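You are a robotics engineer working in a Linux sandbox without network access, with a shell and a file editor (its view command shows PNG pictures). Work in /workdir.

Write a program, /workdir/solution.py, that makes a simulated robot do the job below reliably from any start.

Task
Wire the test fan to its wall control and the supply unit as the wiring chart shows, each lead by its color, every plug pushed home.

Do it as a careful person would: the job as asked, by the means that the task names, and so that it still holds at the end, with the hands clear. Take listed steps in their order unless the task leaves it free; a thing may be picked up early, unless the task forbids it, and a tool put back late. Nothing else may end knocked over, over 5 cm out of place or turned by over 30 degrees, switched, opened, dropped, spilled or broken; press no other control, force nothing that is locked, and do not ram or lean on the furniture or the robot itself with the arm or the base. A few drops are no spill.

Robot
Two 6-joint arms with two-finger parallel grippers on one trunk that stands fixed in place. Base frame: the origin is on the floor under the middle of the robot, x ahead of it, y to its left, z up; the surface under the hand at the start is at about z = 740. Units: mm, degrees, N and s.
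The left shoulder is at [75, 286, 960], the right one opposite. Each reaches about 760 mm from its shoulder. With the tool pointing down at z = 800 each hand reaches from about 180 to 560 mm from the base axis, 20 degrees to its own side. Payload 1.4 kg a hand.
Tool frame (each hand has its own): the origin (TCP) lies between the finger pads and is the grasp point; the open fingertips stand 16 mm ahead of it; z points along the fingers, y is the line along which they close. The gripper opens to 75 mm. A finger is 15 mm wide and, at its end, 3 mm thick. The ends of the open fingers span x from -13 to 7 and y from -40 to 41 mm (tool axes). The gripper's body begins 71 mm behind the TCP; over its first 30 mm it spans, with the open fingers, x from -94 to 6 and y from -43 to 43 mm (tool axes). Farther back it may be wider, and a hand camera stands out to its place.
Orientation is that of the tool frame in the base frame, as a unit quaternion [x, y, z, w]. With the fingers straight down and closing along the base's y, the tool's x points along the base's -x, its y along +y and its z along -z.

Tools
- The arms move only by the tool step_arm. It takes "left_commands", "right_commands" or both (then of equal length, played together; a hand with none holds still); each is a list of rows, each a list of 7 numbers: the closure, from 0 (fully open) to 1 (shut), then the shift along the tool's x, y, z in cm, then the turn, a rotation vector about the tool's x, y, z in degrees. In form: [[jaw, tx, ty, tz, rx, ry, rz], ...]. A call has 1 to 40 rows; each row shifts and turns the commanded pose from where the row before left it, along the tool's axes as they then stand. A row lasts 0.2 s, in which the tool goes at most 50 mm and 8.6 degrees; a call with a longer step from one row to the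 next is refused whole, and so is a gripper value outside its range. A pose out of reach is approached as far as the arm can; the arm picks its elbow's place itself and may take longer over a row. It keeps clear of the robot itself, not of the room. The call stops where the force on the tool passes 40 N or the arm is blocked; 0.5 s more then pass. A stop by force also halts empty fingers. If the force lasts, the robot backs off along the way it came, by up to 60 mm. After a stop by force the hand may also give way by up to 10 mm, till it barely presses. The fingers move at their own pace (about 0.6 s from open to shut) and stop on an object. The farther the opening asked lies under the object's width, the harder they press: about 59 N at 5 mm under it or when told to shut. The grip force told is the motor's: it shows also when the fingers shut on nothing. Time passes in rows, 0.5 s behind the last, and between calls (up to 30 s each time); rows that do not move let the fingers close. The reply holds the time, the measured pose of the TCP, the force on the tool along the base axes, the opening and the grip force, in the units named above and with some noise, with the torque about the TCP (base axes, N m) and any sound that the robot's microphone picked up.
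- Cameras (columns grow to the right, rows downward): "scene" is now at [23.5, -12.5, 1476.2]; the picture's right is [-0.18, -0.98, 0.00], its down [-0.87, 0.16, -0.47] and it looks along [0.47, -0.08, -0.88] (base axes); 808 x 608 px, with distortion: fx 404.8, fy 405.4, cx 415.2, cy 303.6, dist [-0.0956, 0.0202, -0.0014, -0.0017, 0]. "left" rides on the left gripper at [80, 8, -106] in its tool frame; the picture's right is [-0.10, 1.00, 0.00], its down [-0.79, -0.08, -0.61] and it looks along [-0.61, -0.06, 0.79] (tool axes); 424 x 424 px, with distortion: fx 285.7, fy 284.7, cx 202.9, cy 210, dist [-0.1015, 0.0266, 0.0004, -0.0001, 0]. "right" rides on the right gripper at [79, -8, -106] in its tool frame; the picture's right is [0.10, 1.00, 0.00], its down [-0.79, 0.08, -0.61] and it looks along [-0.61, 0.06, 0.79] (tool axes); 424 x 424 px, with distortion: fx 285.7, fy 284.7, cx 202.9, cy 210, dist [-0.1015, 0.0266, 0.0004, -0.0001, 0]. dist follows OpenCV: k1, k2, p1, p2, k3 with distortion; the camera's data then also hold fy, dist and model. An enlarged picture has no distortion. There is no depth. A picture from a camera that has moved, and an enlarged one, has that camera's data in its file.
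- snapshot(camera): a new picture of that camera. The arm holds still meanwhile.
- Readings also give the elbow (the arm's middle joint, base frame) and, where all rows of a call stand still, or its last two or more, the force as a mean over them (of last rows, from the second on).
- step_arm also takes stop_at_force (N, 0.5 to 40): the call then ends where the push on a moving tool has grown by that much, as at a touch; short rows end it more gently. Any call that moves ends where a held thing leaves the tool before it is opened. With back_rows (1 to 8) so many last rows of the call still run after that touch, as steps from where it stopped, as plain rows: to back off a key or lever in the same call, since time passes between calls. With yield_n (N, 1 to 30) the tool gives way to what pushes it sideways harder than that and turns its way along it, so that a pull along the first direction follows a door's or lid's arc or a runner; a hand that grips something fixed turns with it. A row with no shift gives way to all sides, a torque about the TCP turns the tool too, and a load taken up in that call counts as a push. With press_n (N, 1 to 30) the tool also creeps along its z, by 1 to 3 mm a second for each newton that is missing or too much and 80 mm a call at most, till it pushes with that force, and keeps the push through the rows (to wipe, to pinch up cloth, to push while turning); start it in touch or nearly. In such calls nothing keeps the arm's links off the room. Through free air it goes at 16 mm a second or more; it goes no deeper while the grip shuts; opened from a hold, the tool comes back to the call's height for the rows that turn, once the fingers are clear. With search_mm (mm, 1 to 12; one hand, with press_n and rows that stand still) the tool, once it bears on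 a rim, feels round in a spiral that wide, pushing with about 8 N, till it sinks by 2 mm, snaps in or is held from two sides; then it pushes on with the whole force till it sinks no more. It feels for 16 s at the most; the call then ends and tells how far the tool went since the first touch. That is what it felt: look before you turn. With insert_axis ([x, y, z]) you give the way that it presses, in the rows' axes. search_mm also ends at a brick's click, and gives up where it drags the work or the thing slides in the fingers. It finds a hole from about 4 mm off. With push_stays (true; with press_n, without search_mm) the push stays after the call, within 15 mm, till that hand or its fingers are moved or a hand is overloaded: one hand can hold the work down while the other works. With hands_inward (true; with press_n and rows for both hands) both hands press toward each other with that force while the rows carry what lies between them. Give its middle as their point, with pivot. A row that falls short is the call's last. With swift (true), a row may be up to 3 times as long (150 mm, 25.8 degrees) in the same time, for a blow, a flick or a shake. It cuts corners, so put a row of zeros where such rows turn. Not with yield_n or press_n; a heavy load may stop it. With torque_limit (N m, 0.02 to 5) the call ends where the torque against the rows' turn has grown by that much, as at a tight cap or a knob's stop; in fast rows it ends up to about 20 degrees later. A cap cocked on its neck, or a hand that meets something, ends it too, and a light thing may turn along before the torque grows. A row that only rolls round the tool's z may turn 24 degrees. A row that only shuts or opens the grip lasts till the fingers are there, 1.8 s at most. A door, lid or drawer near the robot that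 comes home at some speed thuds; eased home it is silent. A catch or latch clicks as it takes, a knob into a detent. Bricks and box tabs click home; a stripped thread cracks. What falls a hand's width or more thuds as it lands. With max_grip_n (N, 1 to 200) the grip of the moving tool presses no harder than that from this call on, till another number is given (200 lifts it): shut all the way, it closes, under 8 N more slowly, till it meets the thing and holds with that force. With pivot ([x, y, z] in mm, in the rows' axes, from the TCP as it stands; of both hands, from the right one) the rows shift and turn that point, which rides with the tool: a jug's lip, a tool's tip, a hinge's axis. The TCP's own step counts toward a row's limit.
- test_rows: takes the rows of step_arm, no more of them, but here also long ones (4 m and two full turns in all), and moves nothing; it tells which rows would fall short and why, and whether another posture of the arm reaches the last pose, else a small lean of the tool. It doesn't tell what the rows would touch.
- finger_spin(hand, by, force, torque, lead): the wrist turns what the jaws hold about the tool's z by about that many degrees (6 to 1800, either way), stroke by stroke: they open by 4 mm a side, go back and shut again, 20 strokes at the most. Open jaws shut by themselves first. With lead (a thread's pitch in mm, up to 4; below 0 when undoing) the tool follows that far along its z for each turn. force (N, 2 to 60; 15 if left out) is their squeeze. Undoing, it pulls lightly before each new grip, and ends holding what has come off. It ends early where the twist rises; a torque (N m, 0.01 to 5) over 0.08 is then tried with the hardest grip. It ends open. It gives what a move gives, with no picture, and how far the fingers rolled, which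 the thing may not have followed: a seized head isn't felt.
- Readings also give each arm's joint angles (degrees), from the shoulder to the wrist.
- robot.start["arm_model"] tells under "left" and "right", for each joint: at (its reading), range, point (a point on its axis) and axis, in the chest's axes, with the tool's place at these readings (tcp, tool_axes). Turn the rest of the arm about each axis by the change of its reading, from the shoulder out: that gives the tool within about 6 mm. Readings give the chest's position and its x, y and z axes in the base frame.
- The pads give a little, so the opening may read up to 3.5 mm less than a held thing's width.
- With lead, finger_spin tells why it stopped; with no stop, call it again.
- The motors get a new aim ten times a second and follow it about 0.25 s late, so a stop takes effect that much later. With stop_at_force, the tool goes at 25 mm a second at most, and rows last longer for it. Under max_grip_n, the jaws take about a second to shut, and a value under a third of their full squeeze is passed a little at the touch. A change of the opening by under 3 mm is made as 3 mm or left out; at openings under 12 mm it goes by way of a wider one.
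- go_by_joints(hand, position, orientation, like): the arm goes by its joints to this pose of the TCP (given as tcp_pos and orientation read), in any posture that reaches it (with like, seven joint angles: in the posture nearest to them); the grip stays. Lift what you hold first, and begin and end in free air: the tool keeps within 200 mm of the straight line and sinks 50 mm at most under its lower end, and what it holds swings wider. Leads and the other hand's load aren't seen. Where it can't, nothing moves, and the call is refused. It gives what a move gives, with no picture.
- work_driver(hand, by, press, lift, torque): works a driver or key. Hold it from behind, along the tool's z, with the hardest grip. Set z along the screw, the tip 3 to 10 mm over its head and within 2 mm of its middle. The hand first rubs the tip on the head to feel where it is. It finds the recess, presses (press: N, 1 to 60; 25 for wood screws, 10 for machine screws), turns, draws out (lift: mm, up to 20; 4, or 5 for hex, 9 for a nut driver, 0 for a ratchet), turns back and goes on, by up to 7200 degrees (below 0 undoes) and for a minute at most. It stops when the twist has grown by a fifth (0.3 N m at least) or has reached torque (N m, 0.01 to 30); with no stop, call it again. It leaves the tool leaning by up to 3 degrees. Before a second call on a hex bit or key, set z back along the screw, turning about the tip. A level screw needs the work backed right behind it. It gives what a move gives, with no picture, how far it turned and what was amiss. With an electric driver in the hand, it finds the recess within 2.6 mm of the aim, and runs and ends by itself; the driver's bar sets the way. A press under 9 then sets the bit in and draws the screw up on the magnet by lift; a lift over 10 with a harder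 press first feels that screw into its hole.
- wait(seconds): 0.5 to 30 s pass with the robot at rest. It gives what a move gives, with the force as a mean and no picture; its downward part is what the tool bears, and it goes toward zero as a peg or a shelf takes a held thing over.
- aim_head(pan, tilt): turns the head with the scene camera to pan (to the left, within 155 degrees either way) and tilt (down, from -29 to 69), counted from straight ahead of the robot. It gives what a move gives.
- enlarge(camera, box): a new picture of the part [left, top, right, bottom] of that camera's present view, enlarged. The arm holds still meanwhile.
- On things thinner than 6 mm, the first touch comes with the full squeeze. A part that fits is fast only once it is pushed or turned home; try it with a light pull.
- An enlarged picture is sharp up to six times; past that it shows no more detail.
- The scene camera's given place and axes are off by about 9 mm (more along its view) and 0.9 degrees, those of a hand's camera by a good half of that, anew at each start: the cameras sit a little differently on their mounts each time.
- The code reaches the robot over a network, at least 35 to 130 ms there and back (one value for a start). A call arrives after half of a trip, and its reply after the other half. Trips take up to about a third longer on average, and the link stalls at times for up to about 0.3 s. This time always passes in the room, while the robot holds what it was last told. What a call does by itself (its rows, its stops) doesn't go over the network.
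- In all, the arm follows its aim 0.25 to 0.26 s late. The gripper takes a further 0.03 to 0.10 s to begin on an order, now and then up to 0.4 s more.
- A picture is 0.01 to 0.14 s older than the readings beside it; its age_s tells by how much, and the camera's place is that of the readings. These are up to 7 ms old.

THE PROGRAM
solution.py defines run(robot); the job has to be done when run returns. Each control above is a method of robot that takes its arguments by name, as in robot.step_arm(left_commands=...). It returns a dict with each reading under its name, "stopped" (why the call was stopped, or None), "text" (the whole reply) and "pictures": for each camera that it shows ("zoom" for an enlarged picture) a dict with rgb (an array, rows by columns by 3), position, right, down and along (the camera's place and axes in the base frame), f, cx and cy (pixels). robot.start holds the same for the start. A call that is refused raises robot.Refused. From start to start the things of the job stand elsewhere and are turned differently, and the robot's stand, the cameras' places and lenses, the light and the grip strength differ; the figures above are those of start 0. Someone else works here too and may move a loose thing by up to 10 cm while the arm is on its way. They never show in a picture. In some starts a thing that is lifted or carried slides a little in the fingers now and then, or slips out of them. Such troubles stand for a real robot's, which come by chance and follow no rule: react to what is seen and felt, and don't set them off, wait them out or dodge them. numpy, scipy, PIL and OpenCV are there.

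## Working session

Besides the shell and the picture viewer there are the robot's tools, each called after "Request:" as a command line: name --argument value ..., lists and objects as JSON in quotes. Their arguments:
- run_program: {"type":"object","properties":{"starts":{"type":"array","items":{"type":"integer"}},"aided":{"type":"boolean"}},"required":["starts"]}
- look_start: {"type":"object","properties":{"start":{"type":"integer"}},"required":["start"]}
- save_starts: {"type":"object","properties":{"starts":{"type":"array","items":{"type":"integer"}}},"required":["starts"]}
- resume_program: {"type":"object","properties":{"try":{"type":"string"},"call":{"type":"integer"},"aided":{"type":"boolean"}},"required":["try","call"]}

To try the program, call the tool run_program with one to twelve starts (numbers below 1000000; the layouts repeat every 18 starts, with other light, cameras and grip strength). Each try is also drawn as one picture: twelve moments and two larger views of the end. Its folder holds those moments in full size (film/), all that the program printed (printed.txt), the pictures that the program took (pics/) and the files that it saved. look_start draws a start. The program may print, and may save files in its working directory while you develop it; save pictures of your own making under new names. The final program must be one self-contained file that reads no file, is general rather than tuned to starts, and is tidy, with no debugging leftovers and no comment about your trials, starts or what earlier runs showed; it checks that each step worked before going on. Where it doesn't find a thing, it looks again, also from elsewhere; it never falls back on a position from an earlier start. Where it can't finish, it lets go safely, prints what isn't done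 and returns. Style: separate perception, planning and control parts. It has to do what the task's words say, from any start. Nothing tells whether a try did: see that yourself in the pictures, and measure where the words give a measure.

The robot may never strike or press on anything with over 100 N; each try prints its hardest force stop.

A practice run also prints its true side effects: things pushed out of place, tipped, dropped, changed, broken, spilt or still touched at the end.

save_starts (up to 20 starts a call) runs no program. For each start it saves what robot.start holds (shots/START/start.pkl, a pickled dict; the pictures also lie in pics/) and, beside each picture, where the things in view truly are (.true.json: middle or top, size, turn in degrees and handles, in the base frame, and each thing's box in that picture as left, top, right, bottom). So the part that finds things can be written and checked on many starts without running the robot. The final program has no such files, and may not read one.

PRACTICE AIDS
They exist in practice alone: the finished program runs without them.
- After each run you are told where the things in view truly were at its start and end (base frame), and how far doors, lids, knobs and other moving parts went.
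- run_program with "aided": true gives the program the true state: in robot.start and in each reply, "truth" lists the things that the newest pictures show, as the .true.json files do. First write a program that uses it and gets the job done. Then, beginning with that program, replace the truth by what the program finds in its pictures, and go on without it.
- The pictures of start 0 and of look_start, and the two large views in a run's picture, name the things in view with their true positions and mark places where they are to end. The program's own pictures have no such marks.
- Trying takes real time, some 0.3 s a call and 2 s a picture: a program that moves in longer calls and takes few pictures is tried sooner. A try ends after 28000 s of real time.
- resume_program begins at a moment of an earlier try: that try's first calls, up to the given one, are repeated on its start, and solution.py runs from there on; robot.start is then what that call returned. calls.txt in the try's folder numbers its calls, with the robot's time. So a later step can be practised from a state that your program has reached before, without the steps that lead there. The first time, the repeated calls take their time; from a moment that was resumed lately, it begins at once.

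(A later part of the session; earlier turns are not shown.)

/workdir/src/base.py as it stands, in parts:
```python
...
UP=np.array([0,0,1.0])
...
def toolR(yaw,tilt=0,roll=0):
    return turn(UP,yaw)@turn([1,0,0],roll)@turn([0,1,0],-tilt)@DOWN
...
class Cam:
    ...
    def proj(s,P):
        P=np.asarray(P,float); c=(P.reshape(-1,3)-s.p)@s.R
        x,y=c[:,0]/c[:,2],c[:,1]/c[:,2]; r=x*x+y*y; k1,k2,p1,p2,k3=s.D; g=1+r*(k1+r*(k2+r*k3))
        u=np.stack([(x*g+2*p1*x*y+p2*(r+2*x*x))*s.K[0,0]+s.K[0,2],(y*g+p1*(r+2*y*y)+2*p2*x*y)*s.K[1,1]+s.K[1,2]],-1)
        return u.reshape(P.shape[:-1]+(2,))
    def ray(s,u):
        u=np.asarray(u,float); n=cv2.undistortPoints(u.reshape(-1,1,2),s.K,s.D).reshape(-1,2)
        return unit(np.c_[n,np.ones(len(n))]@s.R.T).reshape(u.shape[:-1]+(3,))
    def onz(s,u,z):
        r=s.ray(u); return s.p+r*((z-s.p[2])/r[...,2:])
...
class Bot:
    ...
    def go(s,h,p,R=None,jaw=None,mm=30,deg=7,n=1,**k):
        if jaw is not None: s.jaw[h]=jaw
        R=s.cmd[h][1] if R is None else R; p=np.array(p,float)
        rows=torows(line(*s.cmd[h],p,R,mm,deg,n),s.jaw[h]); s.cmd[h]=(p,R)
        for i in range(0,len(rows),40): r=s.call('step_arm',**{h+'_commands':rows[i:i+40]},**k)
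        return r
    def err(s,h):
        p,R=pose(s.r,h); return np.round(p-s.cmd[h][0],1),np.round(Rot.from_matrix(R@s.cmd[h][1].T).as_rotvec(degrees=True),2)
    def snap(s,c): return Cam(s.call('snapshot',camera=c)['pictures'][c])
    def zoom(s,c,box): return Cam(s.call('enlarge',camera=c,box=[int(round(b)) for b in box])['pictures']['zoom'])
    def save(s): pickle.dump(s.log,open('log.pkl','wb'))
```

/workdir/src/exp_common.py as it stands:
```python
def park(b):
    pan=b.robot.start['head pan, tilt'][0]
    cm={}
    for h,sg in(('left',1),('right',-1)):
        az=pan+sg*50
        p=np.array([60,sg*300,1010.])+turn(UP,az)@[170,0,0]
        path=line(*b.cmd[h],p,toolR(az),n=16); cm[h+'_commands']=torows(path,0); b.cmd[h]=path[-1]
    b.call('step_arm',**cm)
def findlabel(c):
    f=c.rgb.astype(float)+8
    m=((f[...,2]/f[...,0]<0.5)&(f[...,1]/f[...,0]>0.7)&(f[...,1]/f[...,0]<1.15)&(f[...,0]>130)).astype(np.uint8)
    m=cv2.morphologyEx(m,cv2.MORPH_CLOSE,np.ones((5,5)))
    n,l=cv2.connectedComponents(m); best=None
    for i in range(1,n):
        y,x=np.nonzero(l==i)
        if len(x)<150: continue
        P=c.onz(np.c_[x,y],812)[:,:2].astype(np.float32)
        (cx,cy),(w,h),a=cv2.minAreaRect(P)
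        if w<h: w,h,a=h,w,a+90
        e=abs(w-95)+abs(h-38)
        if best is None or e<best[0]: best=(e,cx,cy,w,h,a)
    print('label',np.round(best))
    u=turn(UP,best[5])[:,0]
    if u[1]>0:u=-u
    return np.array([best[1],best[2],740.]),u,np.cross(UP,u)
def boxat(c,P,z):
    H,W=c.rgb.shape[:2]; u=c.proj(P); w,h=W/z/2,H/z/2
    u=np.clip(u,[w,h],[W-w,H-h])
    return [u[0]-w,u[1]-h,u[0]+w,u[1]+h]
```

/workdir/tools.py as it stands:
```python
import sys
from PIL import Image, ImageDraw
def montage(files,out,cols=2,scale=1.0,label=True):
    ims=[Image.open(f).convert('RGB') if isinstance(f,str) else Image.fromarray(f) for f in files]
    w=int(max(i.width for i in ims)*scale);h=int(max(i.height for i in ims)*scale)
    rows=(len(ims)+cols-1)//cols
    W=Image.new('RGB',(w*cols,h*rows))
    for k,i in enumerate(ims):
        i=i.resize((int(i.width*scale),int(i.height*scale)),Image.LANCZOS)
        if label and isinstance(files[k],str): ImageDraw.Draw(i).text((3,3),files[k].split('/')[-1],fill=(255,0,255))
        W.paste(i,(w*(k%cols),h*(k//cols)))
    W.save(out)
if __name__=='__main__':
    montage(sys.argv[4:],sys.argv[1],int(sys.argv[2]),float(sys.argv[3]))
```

View /workdir/pics/m.png

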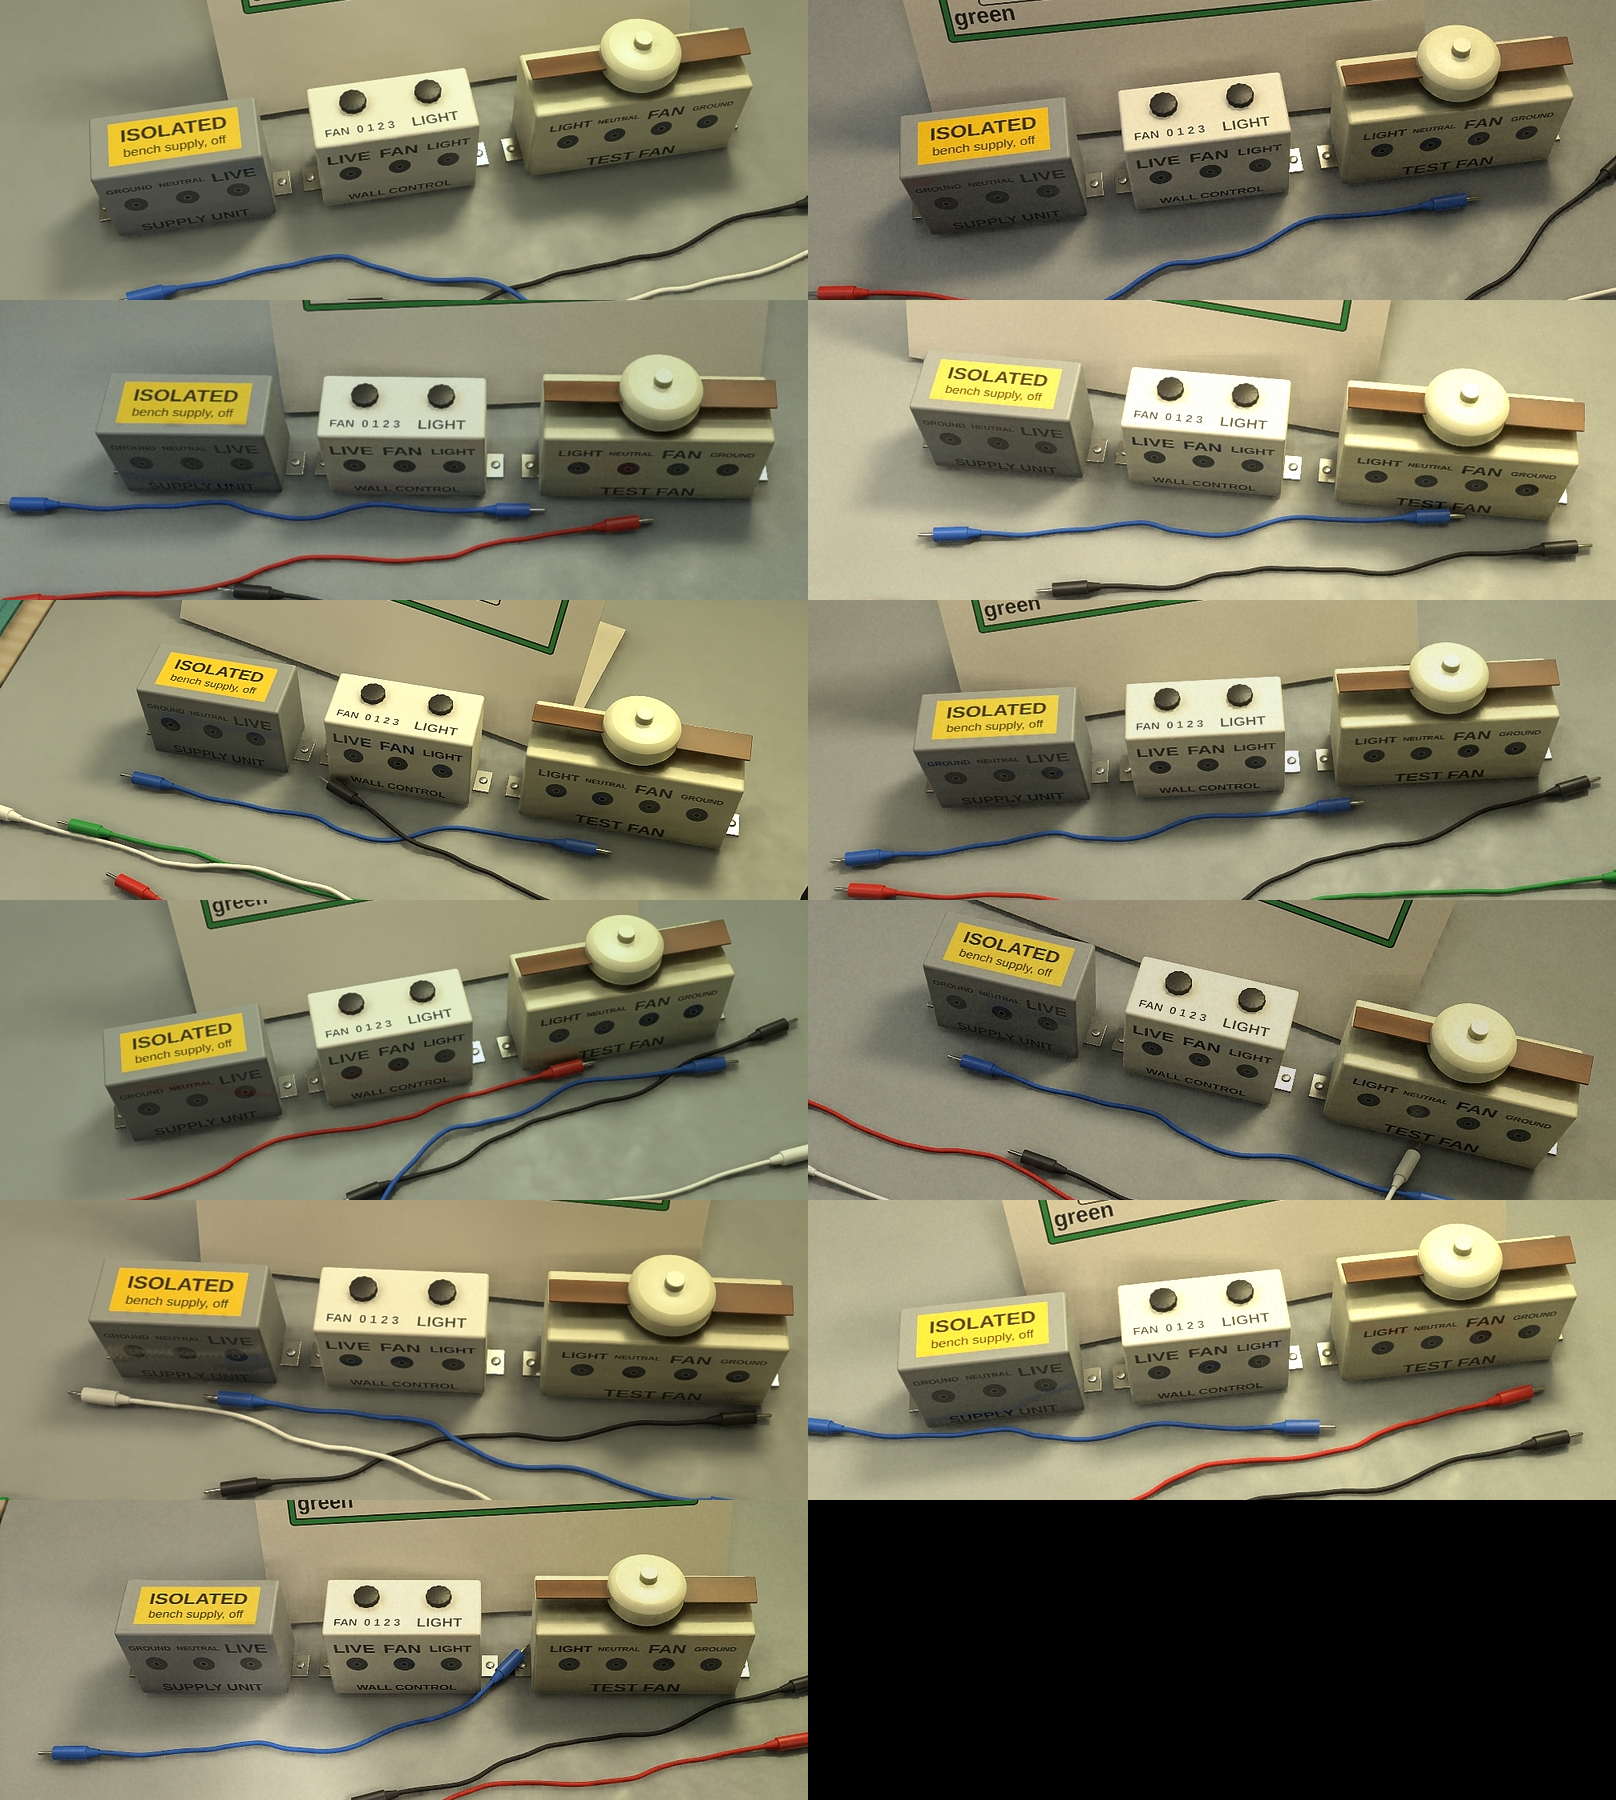

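```bash
cd /workdir && cat > dev.py <<'E'
exec(open('/workdir/src/base.py').read())
from PIL import Image
from tools import montage
import glob,os,sys
np.set_printoptions(precision=2,suppress=True,linewidth=170)
def loadd(f):
    f=f.replace('.png','').replace('.json','')
    d=json.load(open(f+'.json')); d['rgb']=np.array(Image.open(f+'.png').convert('RGB')); return d
def load(f): return Cam(loadd(f))
E
cat > /tmp/t.py <<'E'
exec(open('dev.py').read());exec(open('src/exp_common.py').read())
def onx(c,u,x):
    r=c.ray(u); return c.p+r*((x-c.p[0])/r[...,:1])
for f,off,so,bot,tf,tb in [('004',(0,609),[(83,1079),(202,1061),(321,1044),(583,1005),(698,989)],[(48,1152),(408,1101),(525,1082)],[(376,963)],[(357,829),(16,892),(319,851),(329,947),(19,990)]),
 ('005',(808,609),[(1030,1004),(1145,988),(1260,971)],[(972,1081),(1322,1031)],[(950,945),(1332,890)],[(929,808),(1300,757)]),
 ('006',(0,1218),[(251,1601),(360,1585),(468,1570),(575,1554)],[(162,1680),(619,1613)],[(180,1540),(680,1468)],[(140,1402),(622,1336)])]:
    c=load(f'runs/003_start0/pics/{f}_zoom')
    B=c.onz(np.array(bot)-off,740);x=B[:,0].mean()
    T=onx(c,np.array(tf)-off,x)
    print('bot',B,'\nsock',onx(c,np.array(so)-off,x),'\ntop',T,'\nback',c.onz(np.array(tb)-off,T[:,2].mean()))
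print(onx(c,np.array([(429,1360),(162,1435),(668,1366)])-off,x+30))
ims=[]
for s in [0,1,2,3,4,5,9,13,14,15,16]:
    c=load(f'runs/004_start{s}/pics/002_scene'); o,u,n=findlabel(c)
    if s!=4:u=np.array([0,-1.,0]);n=np.array([1.,0,0])
    A,Bn=np.meshgrid(np.arange(-400,900,2.5),np.arange(500,-600,-2.5))
    U=c.proj(o+A[...,None]*u+Bn[...,None]*n).astype(np.float32)
    im=cv2.remap(c.rgb,U[...,0],U[...,1],cv2.INTER_LINEAR)
    im[::40,::4]=255;im[::4,::40]=255;cv2.circle(im,(160,200),3,(255,0,0))
    ims.append(im)
montage(ims[:9],'pics/m.png',3)
E
PYTHONPATH=. python3 /tmp/t.py
```

```text
Traceback (most recent call last):
  File "/tmp/t.py", line 1, in <module>
    exec(open('dev.py').read());exec(open('src/exp_common.py').read())
    ~~~~^^^^^^^^^^^^^^^^^^^^^^^
  File "<string>", line 1, in <module>
  File "<string>", line 1, in <module>
ModuleNotFoundError: No module named 'cv2'
```

View /workdir/pics/m.png

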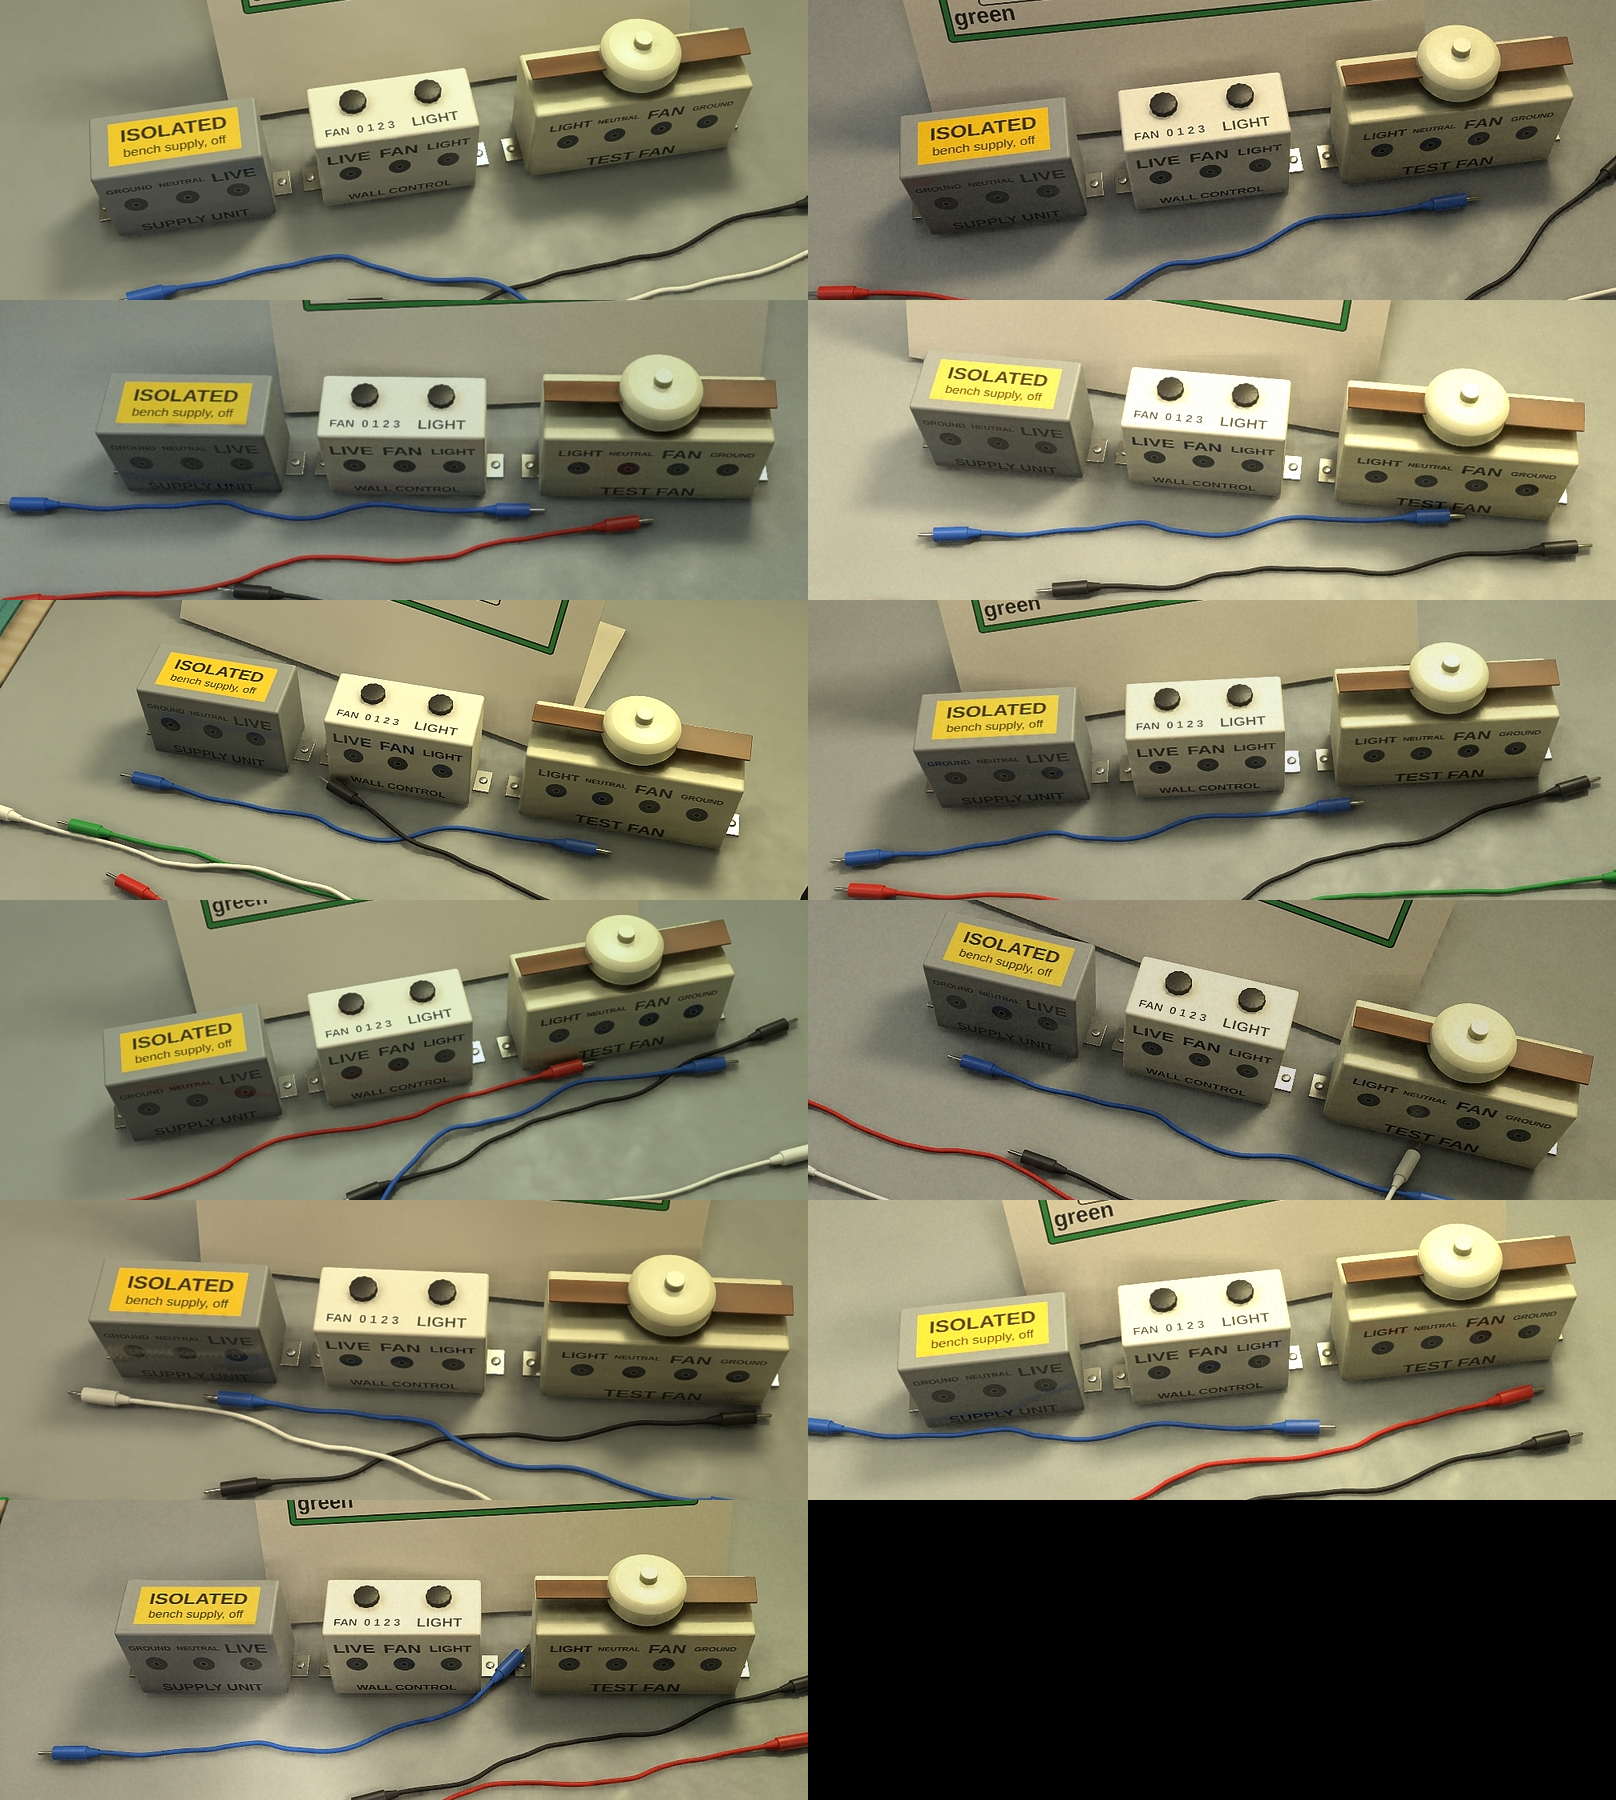

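```bash
cd /workdir && sed -i '1i import sys; sys.path.insert(0,"/workdir")' dev.py && rm pics/m.png && python3 /tmp/t.py
```

```text
bot [[492.85 178.21 740.  ]
 [491.26  49.87 740.  ]
 [491.76   7.38 740.  ]] 
sock [[491.95 154.3  783.68]
 [491.95 113.94 783.79]
 [491.95  73.35 783.29]
 [491.95 -17.45 783.13]
 [491.95 -57.82 782.38]] 
top [[491.95  47.71 825.34]] 
back [[548.13  48.92 825.34]
 [542.1  163.67 825.34]
 [541.13  62.4  825.34]
 [501.1   62.4  825.34]
 [502.05 163.63 825.34]]
bot [[ 491.78    7.36  740.  ]
 [ 490.39 -120.67  740.  ]] 
sock [[491.08 -17.31 784.21]
 [491.08 -57.37 783.46]
 [491.08 -97.81 783.31]] 
top [[ 491.08    5.74  825.17]
 [ 491.08 -122.17  824.45]] 
back [[ 548.8     6.1   824.81]
 [ 548.01 -122.08  824.81]]
bot [[ 491.02 -168.63  740.  ]
 [ 489.88 -344.49  740.  ]] 
sock [[ 490.45 -197.7   783.65]
 [ 490.45 -237.65  783.44]
 [ 490.45 -277.67  782.68]
 [ 490.45 -317.53  782.65]] 
top [[ 490.45 -168.5   826.3 ]
 [ 490.45 -345.23  825.33]] 
back [[ 551.68 -167.88  825.82]
 [ 550.57 -343.38  825.82]]
[[ 520.45 -257.11  864.75]
 [ 520.45 -167.48  845.51]
 [ 520.45 -345.83  843.58]]
label [  4. 533. 116.  99.  38.  89.]
label [ 11. 539. 142. 103.  41.  91.]
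label [  7. 520. 267. 100.  36.  90.]
label [ 29. 504. 249.  79.  25.  90.]
label [   5.  663. -238.   97.   35.   44.]
label [ 22. 573. 204.  82.  29.  92.]
label [  6. 581.  82.  94.  33.  89.]
label [ 23. 529. 249.  81.  29.  87.]
label [  7. 478. 251. 101.  39.  89.]
label [  5. 528. 143.  99.  37.  91.]
label [ 16. 591. 250.  89.  28.  90.]
```

View /workdir/pics/m.png

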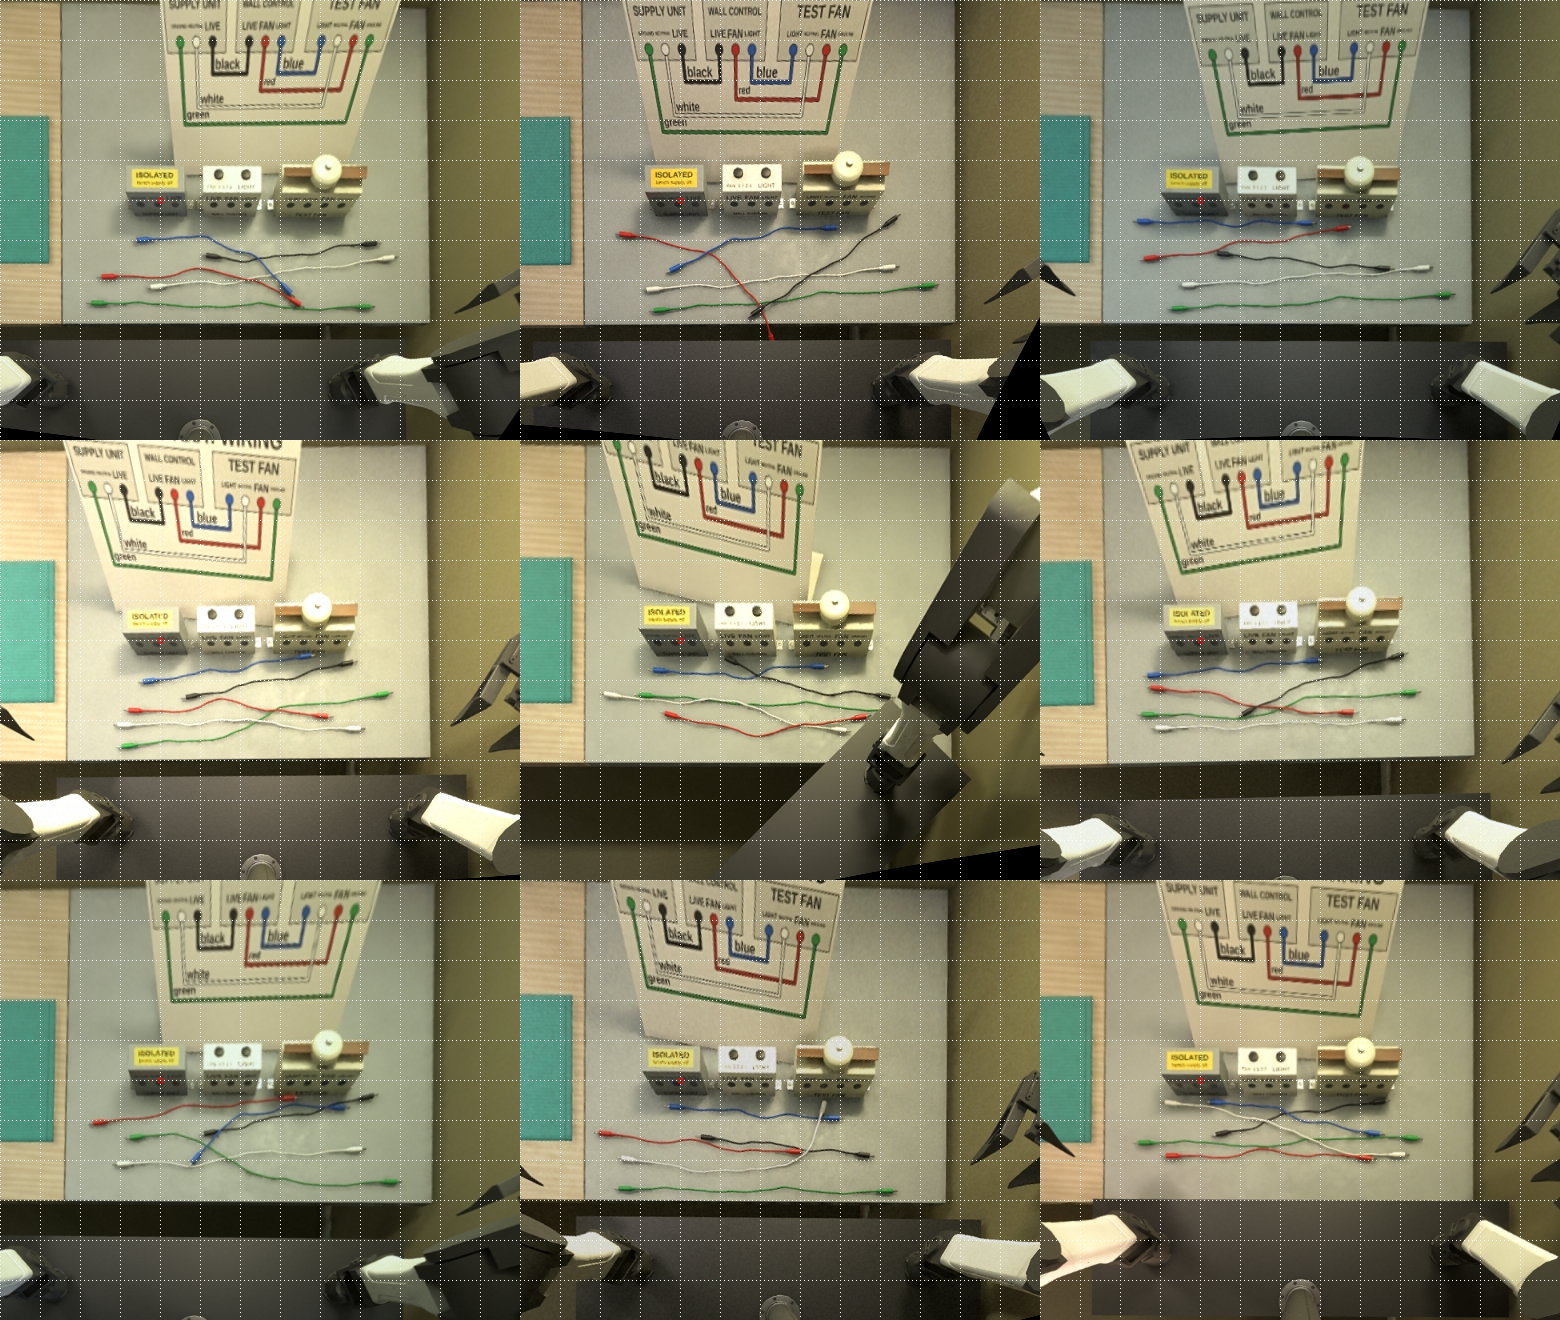

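```bash
cd /workdir
cat > exp/e1.py <<'E'
def st(b,h,t=''):
    print(len(b.log),t,'cmd',np.round(b.cmd[h][0],1),'err',*b.err(h),'F',b.r[h+'_contact_force'],'w',b.r[h+'_width'],b.r[h+'_grip_force'])
def run(robot):
    b=Bot(robot); h='left'
    R=toolR(92,30); g=np.array([0,0,10.]); P=np.array([344,222,746.])
    b.go(h,P-R@g+UP*70,R,jaw=0.45); st(b,h); b.snap(h)
    c=b.snap('scene')
    b.go(h,P-R@g+UP*20); st(b,h); b.snap(h); b.zoom('scene',boxat(c,P,6))
    for z in (12,8,4,0,-4,-8,-12):
        b.go(h,P-R@g+UP*z,n=2); st(b,h,z)
    b.snap(h); b.zoom('scene',boxat(c,P,6))
    b.go(h,P-R@g-UP*4,n=2);st(b,h)
    b.go(h,b.cmd[h][0],jaw=1,n=2);st(b,h)
    b.go(h,P-R@g+UP*70,mm=15);st(b,h)
    b.snap(h); b.zoom(h,[140,120,270,250]); b.zoom('scene',boxat(c,P+UP*70,6))
    print([t for t in b.log[-1][2]['truth'] if t['name']=='red lead plug'])
    b.go(h,[380,110,880],toolR(0,30));st(b,h)
    b.go('right',[380,-20,900],toolR(90,52));st(b,'right')
    b.snap('right'); b.zoom('right',[120,100,290,270]); b.zoom(h,[140,120,270,250])
    print([t for t in b.log[-1][2]['truth'] if t['name']=='red lead plug'])
    b.go('right',[420,-150,900],toolR(80,35));st(b,'right')
    b.go(h,[430,114,792],toolR(0,30));st(b,h)
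    b.snap(h); b.zoom(h,[100,80,310,290]);b.zoom('scene',boxat(c,[470,114,784],6))
    print([t for t in b.log[-1][2]['truth'] if t['name']=='red lead plug'])
    b.save()
E
cat src/base.py src/exp_common.py exp/e1.py > solution.py
```

```text
(no output)
```

Request:
run_program --starts '[0]' --aided true

```text
start 0: the program ran to its end; ended at 25 s after 31 calls; force stops 0; side effects: wi red lead a is still touched; picture: runs/005_start0/film.png
truly, at the start (base frame, mm): green test lead middle [273.0, -79.0, 742.0]; green lead plug middle [279.0, 252.0, 746.0], turned -179.0 degrees; green lead plug middle [270.0, -410.0, 746.0], turned -176.0 degrees; white test lead middle [352.0, -181.0, 742.0]; white lead plug middle [319.0, 108.0, 746.0], turned -6.0 degrees; white lead plug middle [390.0, -470.0, 746.0], turned -171.0 degrees; red test lead middle [342.0, -12.0, 743.0]; red lead plug middle [344.0, 226.0, 746.0], turned 2.0 degrees; red lead plug middle [280.0, -238.0, 746.0], turned 149.0 degrees; black test lead middle [402.0, -228.0, 743.0]; black lead plug middle [395.0, -28.0, 746.0], turned -16.0 degrees; black lead plug middle [426.0, -427.0, 746.0], turned -1.0 degrees; blue test lead middle [412.0, -52.0, 744.0]; blue lead plug middle [434.0, 142.0, 746.0], turned -174.0 degrees; blue lead plug middle [311.0, -217.0, 746.0], turned -29.0 degrees
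truly, at the end (base frame, mm): green test lead middle [273.0, -79.0, 742.0]; green lead plug middle [279.0, 252.0, 746.0], turned -179.0 degrees; green lead plug middle [270.0, -410.0, 746.0], turned -176.0 degrees; white test lead middle [352.0, -181.0, 742.0]; white lead plug middle [319.0, 108.0, 746.0], turned -15.0 degrees; white lead plug middle [391.0, -470.0, 746.0], turned -171.0 degrees; red test lead middle [309.0, -31.0, 750.0]; red lead plug middle [437.0, 105.0, 788.0], turned -136.0 degrees; red lead plug middle [281.0, -260.0, 746.0], turned -9.0 degrees; black test lead middle [402.0, -228.0, 743.0]; black lead plug middle [395.0, -28.0, 746.0], turned -16.0 degrees; black lead plug middle [426.0, -427.0, 746.0], turned -1.0 degrees; blue test lead middle [412.0, -52.0, 744.0]; blue lead plug middle [434.0, 142.0, 746.0], turned -174.0 degrees; blue lead plug middle [311.0, -217.0, 746.0], turned -30.0 degrees; wiring chart middle [698.0, -150.0, 873.0], turned -89.0 degrees
1  cmd [344.2 217.  824.7] err [ 0.1 -2.5  3.6] [-1.01  0.39 -1.64] F [0.1, -0.6, 1.2] w 40.9 0.0
4  cmd [344.2 217.  774.7] err [-0.4 -1.7  2.7] [-0.78  0.47 -1.62] F [-4.4, 1.9, 0.9] w 40.9 0.0
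7 12 cmd [344.2 217.  766.7] err [-0.7 -2.6  3.4] [-0.75  0.34 -1.74] F [-0.1, 0.1, 1.4] w 40.9 0.0
8 8 cmd [344.2 217.  762.7] err [-0.9 -2.1  4. ] [-0.76  0.49 -1.7 ] F [-0.4, 0.8, 0.5] w 40.9 0.0
9 4 cmd [344.2 217.  758.7] err [ 0.3 -2.   4. ] [-0.85  0.24 -1.68] F [-1.4, -0.6, 1.3] w 40.9 0.0
10 0 cmd [344.2 217.  754.7] err [-0.3 -2.4  4.3] [-0.75  0.34 -1.74] F [-0.4, 0.3, 3.0] w 40.9 0.1
11 -4 cmd [344.2 217.  750.7] err [ 0.2 -2.5  8.2] [-0.85  0.24 -1.68] F [-1.5, 0.4, 4.9] w 40.9 0.1
12 -8 cmd [344.2 217.  746.7] err [ 0.4 -2.8 11.8] [-0.83  0.26 -1.76] F [-1.8, 1.1, 7.6] w 40.9 0.1
13 -12 cmd [344.2 217.  742.7] err [ 0.5 -2.7 15.7] [-0.85  0.28 -1.84] F [-2.2, 1.1, 11.5] w 40.9 0.0
16  cmd [344.2 217.  750.7] err [-0.1 -2.7  8.1] [-0.75  0.38 -1.9 ] F [1.0, -1.0, 3.2] w 40.9 0.2
17  cmd [344.2 217.  750.7] err [-2.8 -1.4  7.3] [-0.45  1.01 -1.73] F [1.1, -1.5, 2.6] w 10.5 58.7
18  cmd [344.2 217.  824.7] err [-4.  -1.  -1.6] [-0.61  0.85 -1.77] F [-0.3, -0.2, -2.0] w 10.5 58.8
[{'name': 'red lead plug', 'centre': [341.0, 227.0, 811.0], 'size': [12.0, 12.0, 52.0], 'yaw': 4.0, 'tilt': 90, 'foot_top_z': [804.0, 817.0]}, {'name': 'red lead plug', 'centre': [282.0, -237.0, 746.0], 'size': [12.0, 12.0, 52.0], 'yaw': 155.0, 'tilt': 90, 'foot_top_z': [739.0, 753.0]}]
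22  cmd [380. 110. 880.] err [-3.5  1.7  0.1] [ 0.05  0.82 -1.06] F [6.0, -3.3, -0.5] w 10.5 59.2
23  cmd [380. -20. 900.] err [-4.1 -0.6 -1.9] [-0.72  0.69 -0.3 ] F [-2.9, -1.1, 1.8] w 74.9 0.1
[{'name': 'red lead plug', 'centre': [390.0, 103.0, 875.0], 'size': [12.0, 12.0, 52.0], 'yaw': -133.0, 'tilt': 95, 'foot_top_z': [867.0, 884.0]}, {'name': 'red lead plug', 'centre': [278.0, -244.0, 746.0], 'size': [12.0, 12.0, 52.0], 'yaw': -31.0, 'tilt': 90, 'foot_top_z': [738.0, 754.0]}]
27  cmd [ 420. -150.  900.] err [-0.5  1.6  2.1] [0.38 0.01 0.14] F [-8.9, -0.6, -2.2] w 74.9 0.0
28  cmd [430. 114. 792.] err [-6.9 -0.8  0.5] [-0.15  0.57 -1.23] F [-3.3, 1.8, 1.1] w 10.5 59.1
[{'name': 'red lead plug', 'centre': [437.0, 105.0, 788.0], 'size': [12.0, 12.0, 52.0], 'yaw': -136.0, 'tilt': 95, 'foot_top_z': [780.0, 797.0]}, {'name': 'red lead plug', 'centre': [281.0, -260.0, 746.0], 'size': [12.0, 12.0, 52.0], 'yaw': -10.0, 'tilt': 90, 'foot_top_z': [739.0, 753.0]}]
```

```bash
cd /workdir && ls runs/005_start0/pics/*.png | xargs -n1 basename | tr '\n' ' ' && cat > /tmp/t.py <<'E'
exec(open('dev.py').read())
fs=[f for f in sorted(glob.glob('runs/005_start0/pics/*.png')) if '000_' not in f and 'scene' not in f]
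ims=[]
for f in fs:
    a=np.array(Image.open(f).convert('RGB'))
    if a.shape[1]>500: a=a[92:516,192:616].copy()
    cv2.putText(a,os.path.basename(f),(3,14),0,0.5,(255,0,255)); ims.append(a)
montage(ims,'pics/m.png',4)
E
python3 /tmp/t.py
```

```text
000_left.png 000_right.png 000_scene.png 002_left.png 003_scene.png 005_left.png 006_zoom.png 015_left.png 016_zoom.png 021_left.png 022_zoom.png 023_zoom.png 027_right.png 028_zoom.png 029_zoom.png 032_left.png 033_zoom.png 034_zoom.png 
```

View /workdir/pics/m.png

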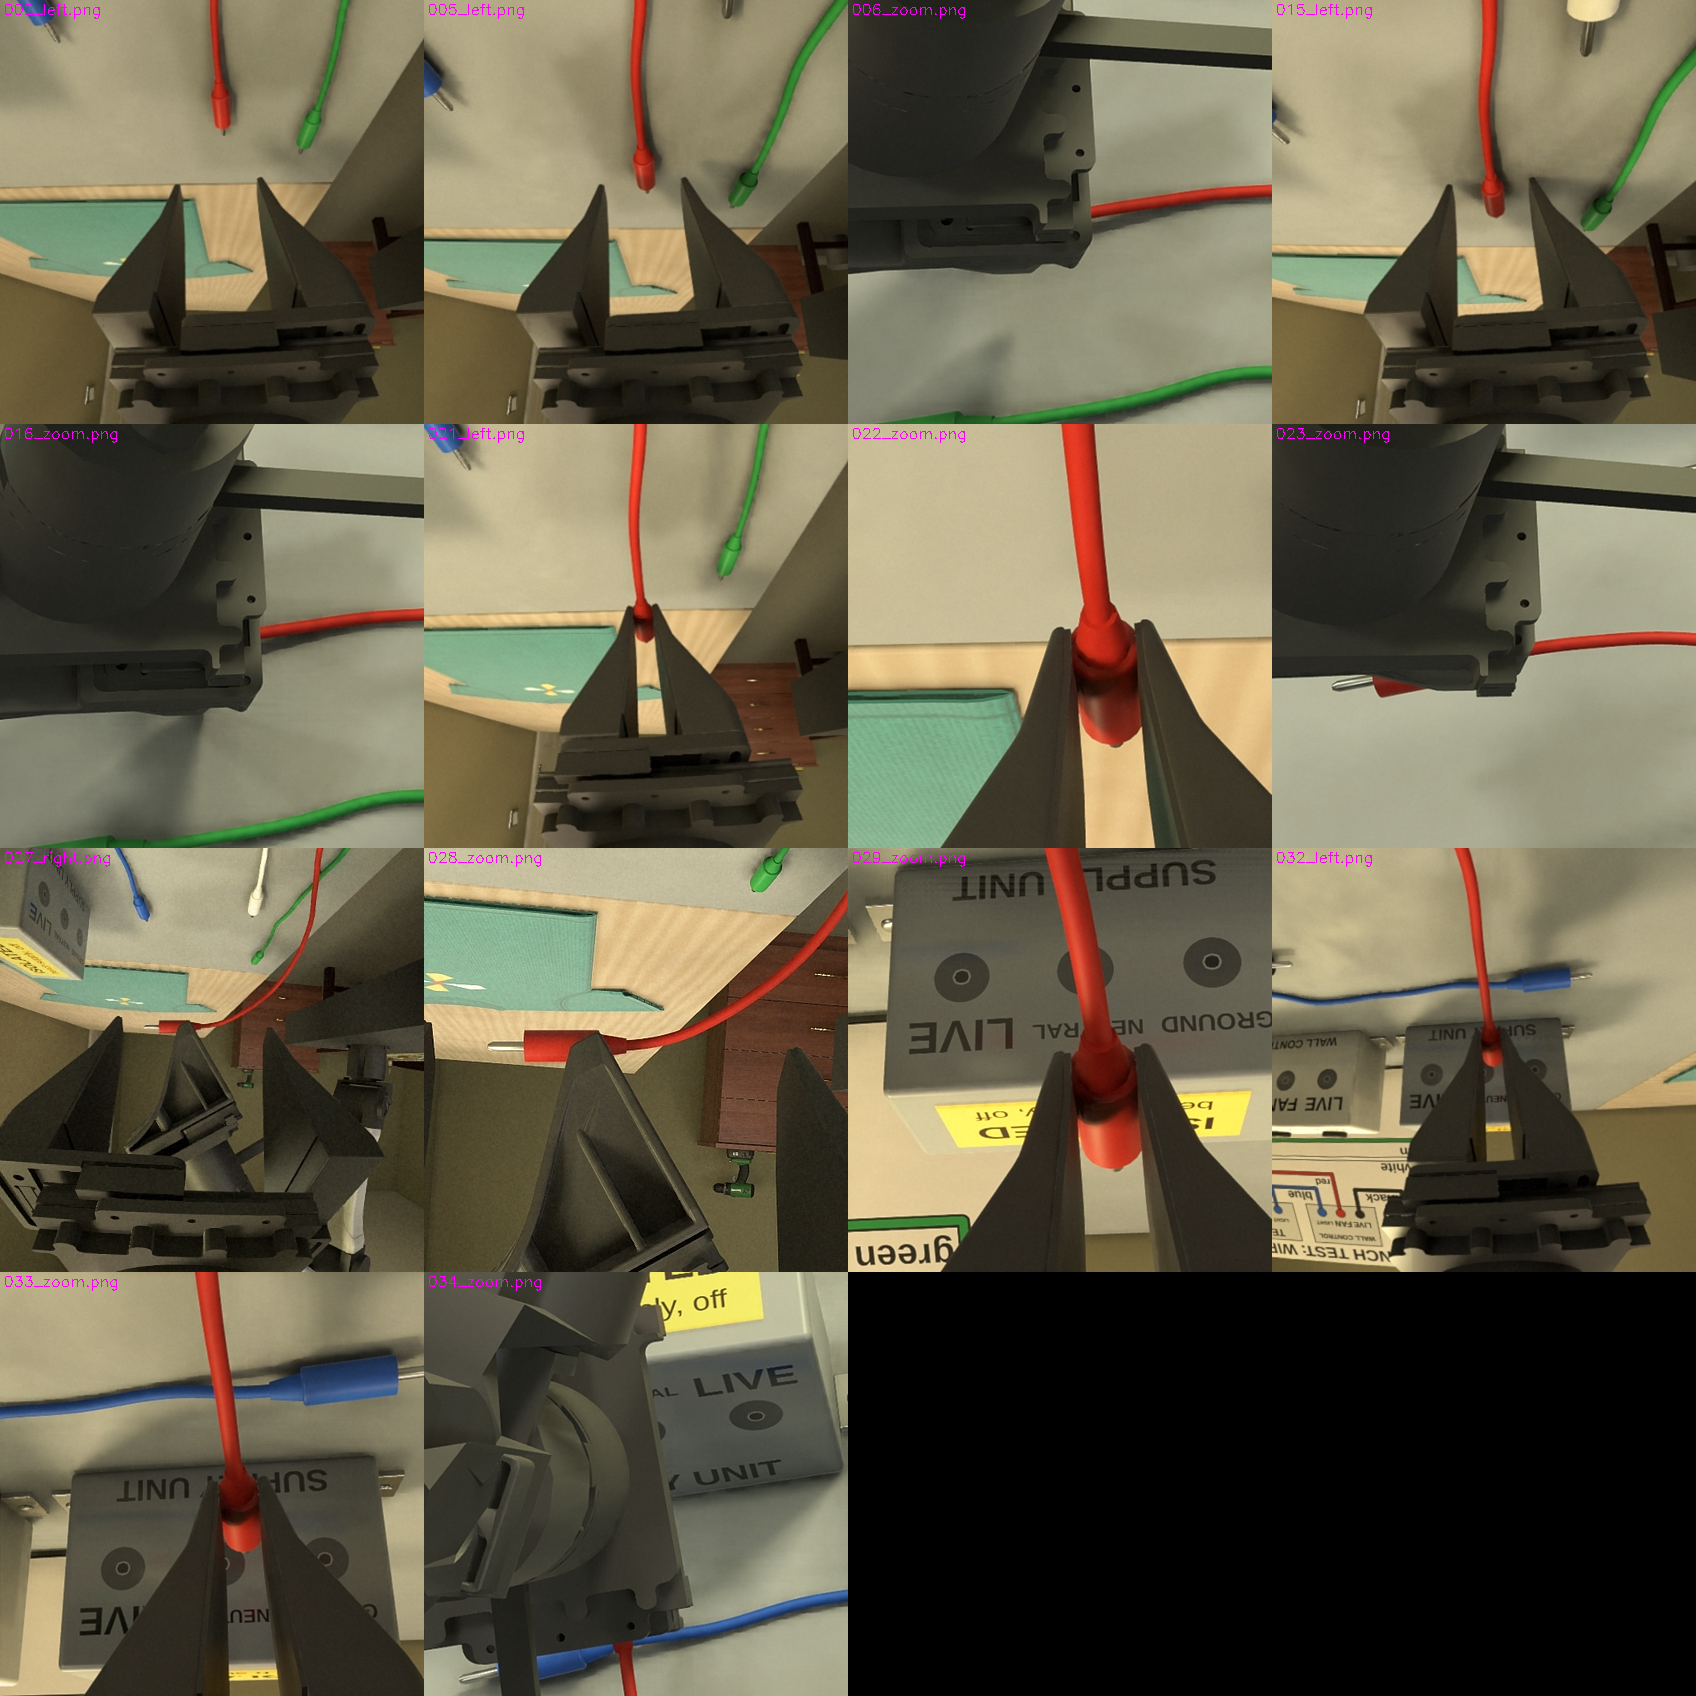

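```bash
cd /workdir
cat > exp/e2.py <<'E'
def run(robot):
    b=Bot(robot)
    b.go('right',[230,-330,1000]); b.go('left',[230,330,1000])
    c=b.snap('scene'); o,u,n=findlabel(c); u=np.array([0,-1.,0]);n=np.array([1.,0,0])
    s0=o-u*38-n*41+UP*44
    for h,us in(('left',(40,210)),('right',(210,410))):
        b.go(h,[330,b.cmd[h][0][1]*.7,900],toolR(0,0)); b.snap(h); b.zoom(h,[92,80,312,300])
        b.go(h,b.cmd[h][0],jaw=0.84); b.zoom(h,[92,80,312,300])
        for uu in us:
            P=s0+u*uu
            for d,y,t,r in(((60,0,45),0,35,0),((60,0,45),15,25,0),((60,0,45),-10,40,15)):
                b.go(h,P-n*d[0]+u*d[1]+UP*d[2],toolR(y,t,r)); b.snap(h)
        b.go(h,P-n*60+UP*45,toolR(0,35)); b.zoom(h,[92,40,312,260])
        for d in([0,3,0],[0,3,0],[0,3,0],[0,-3,0],[0,-3,0],[0,-3,0],[0,0,3],[0,0,3],[0,0,-3],[0,0,-3],[0,0,-3],[15,0,0],[-15,0,0]):
            b.go(h,b.cmd[h][0]+d); b.zoom(h,[92,40,312,260])
        b.go(h,[230,330 if h=='left' else -330,1000],toolR(0))
    h='right'
    b.go(h,s0+u*390-n*30+UP*40,toolR(0,50)); b.zoom(h,[150,70,256,176])
    b.go(h,[350,-200,900],toolR(0)); b.go(h,[230,-330,1000],toolR(0))
    h='left'
    for t in robot.start['truth']:
        if t['name'] in('white lead plug','red lead plug') and t['centre'][1]>0:
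            b.go(h,np.array(t['centre'])+[10,0,40],toolR(0,0),jaw=0); b.zoom(h,[135,80,275,220])
    b.save()
E
cat src/base.py src/exp_common.py exp/e2.py > solution.py
```

```text
(no output)
```

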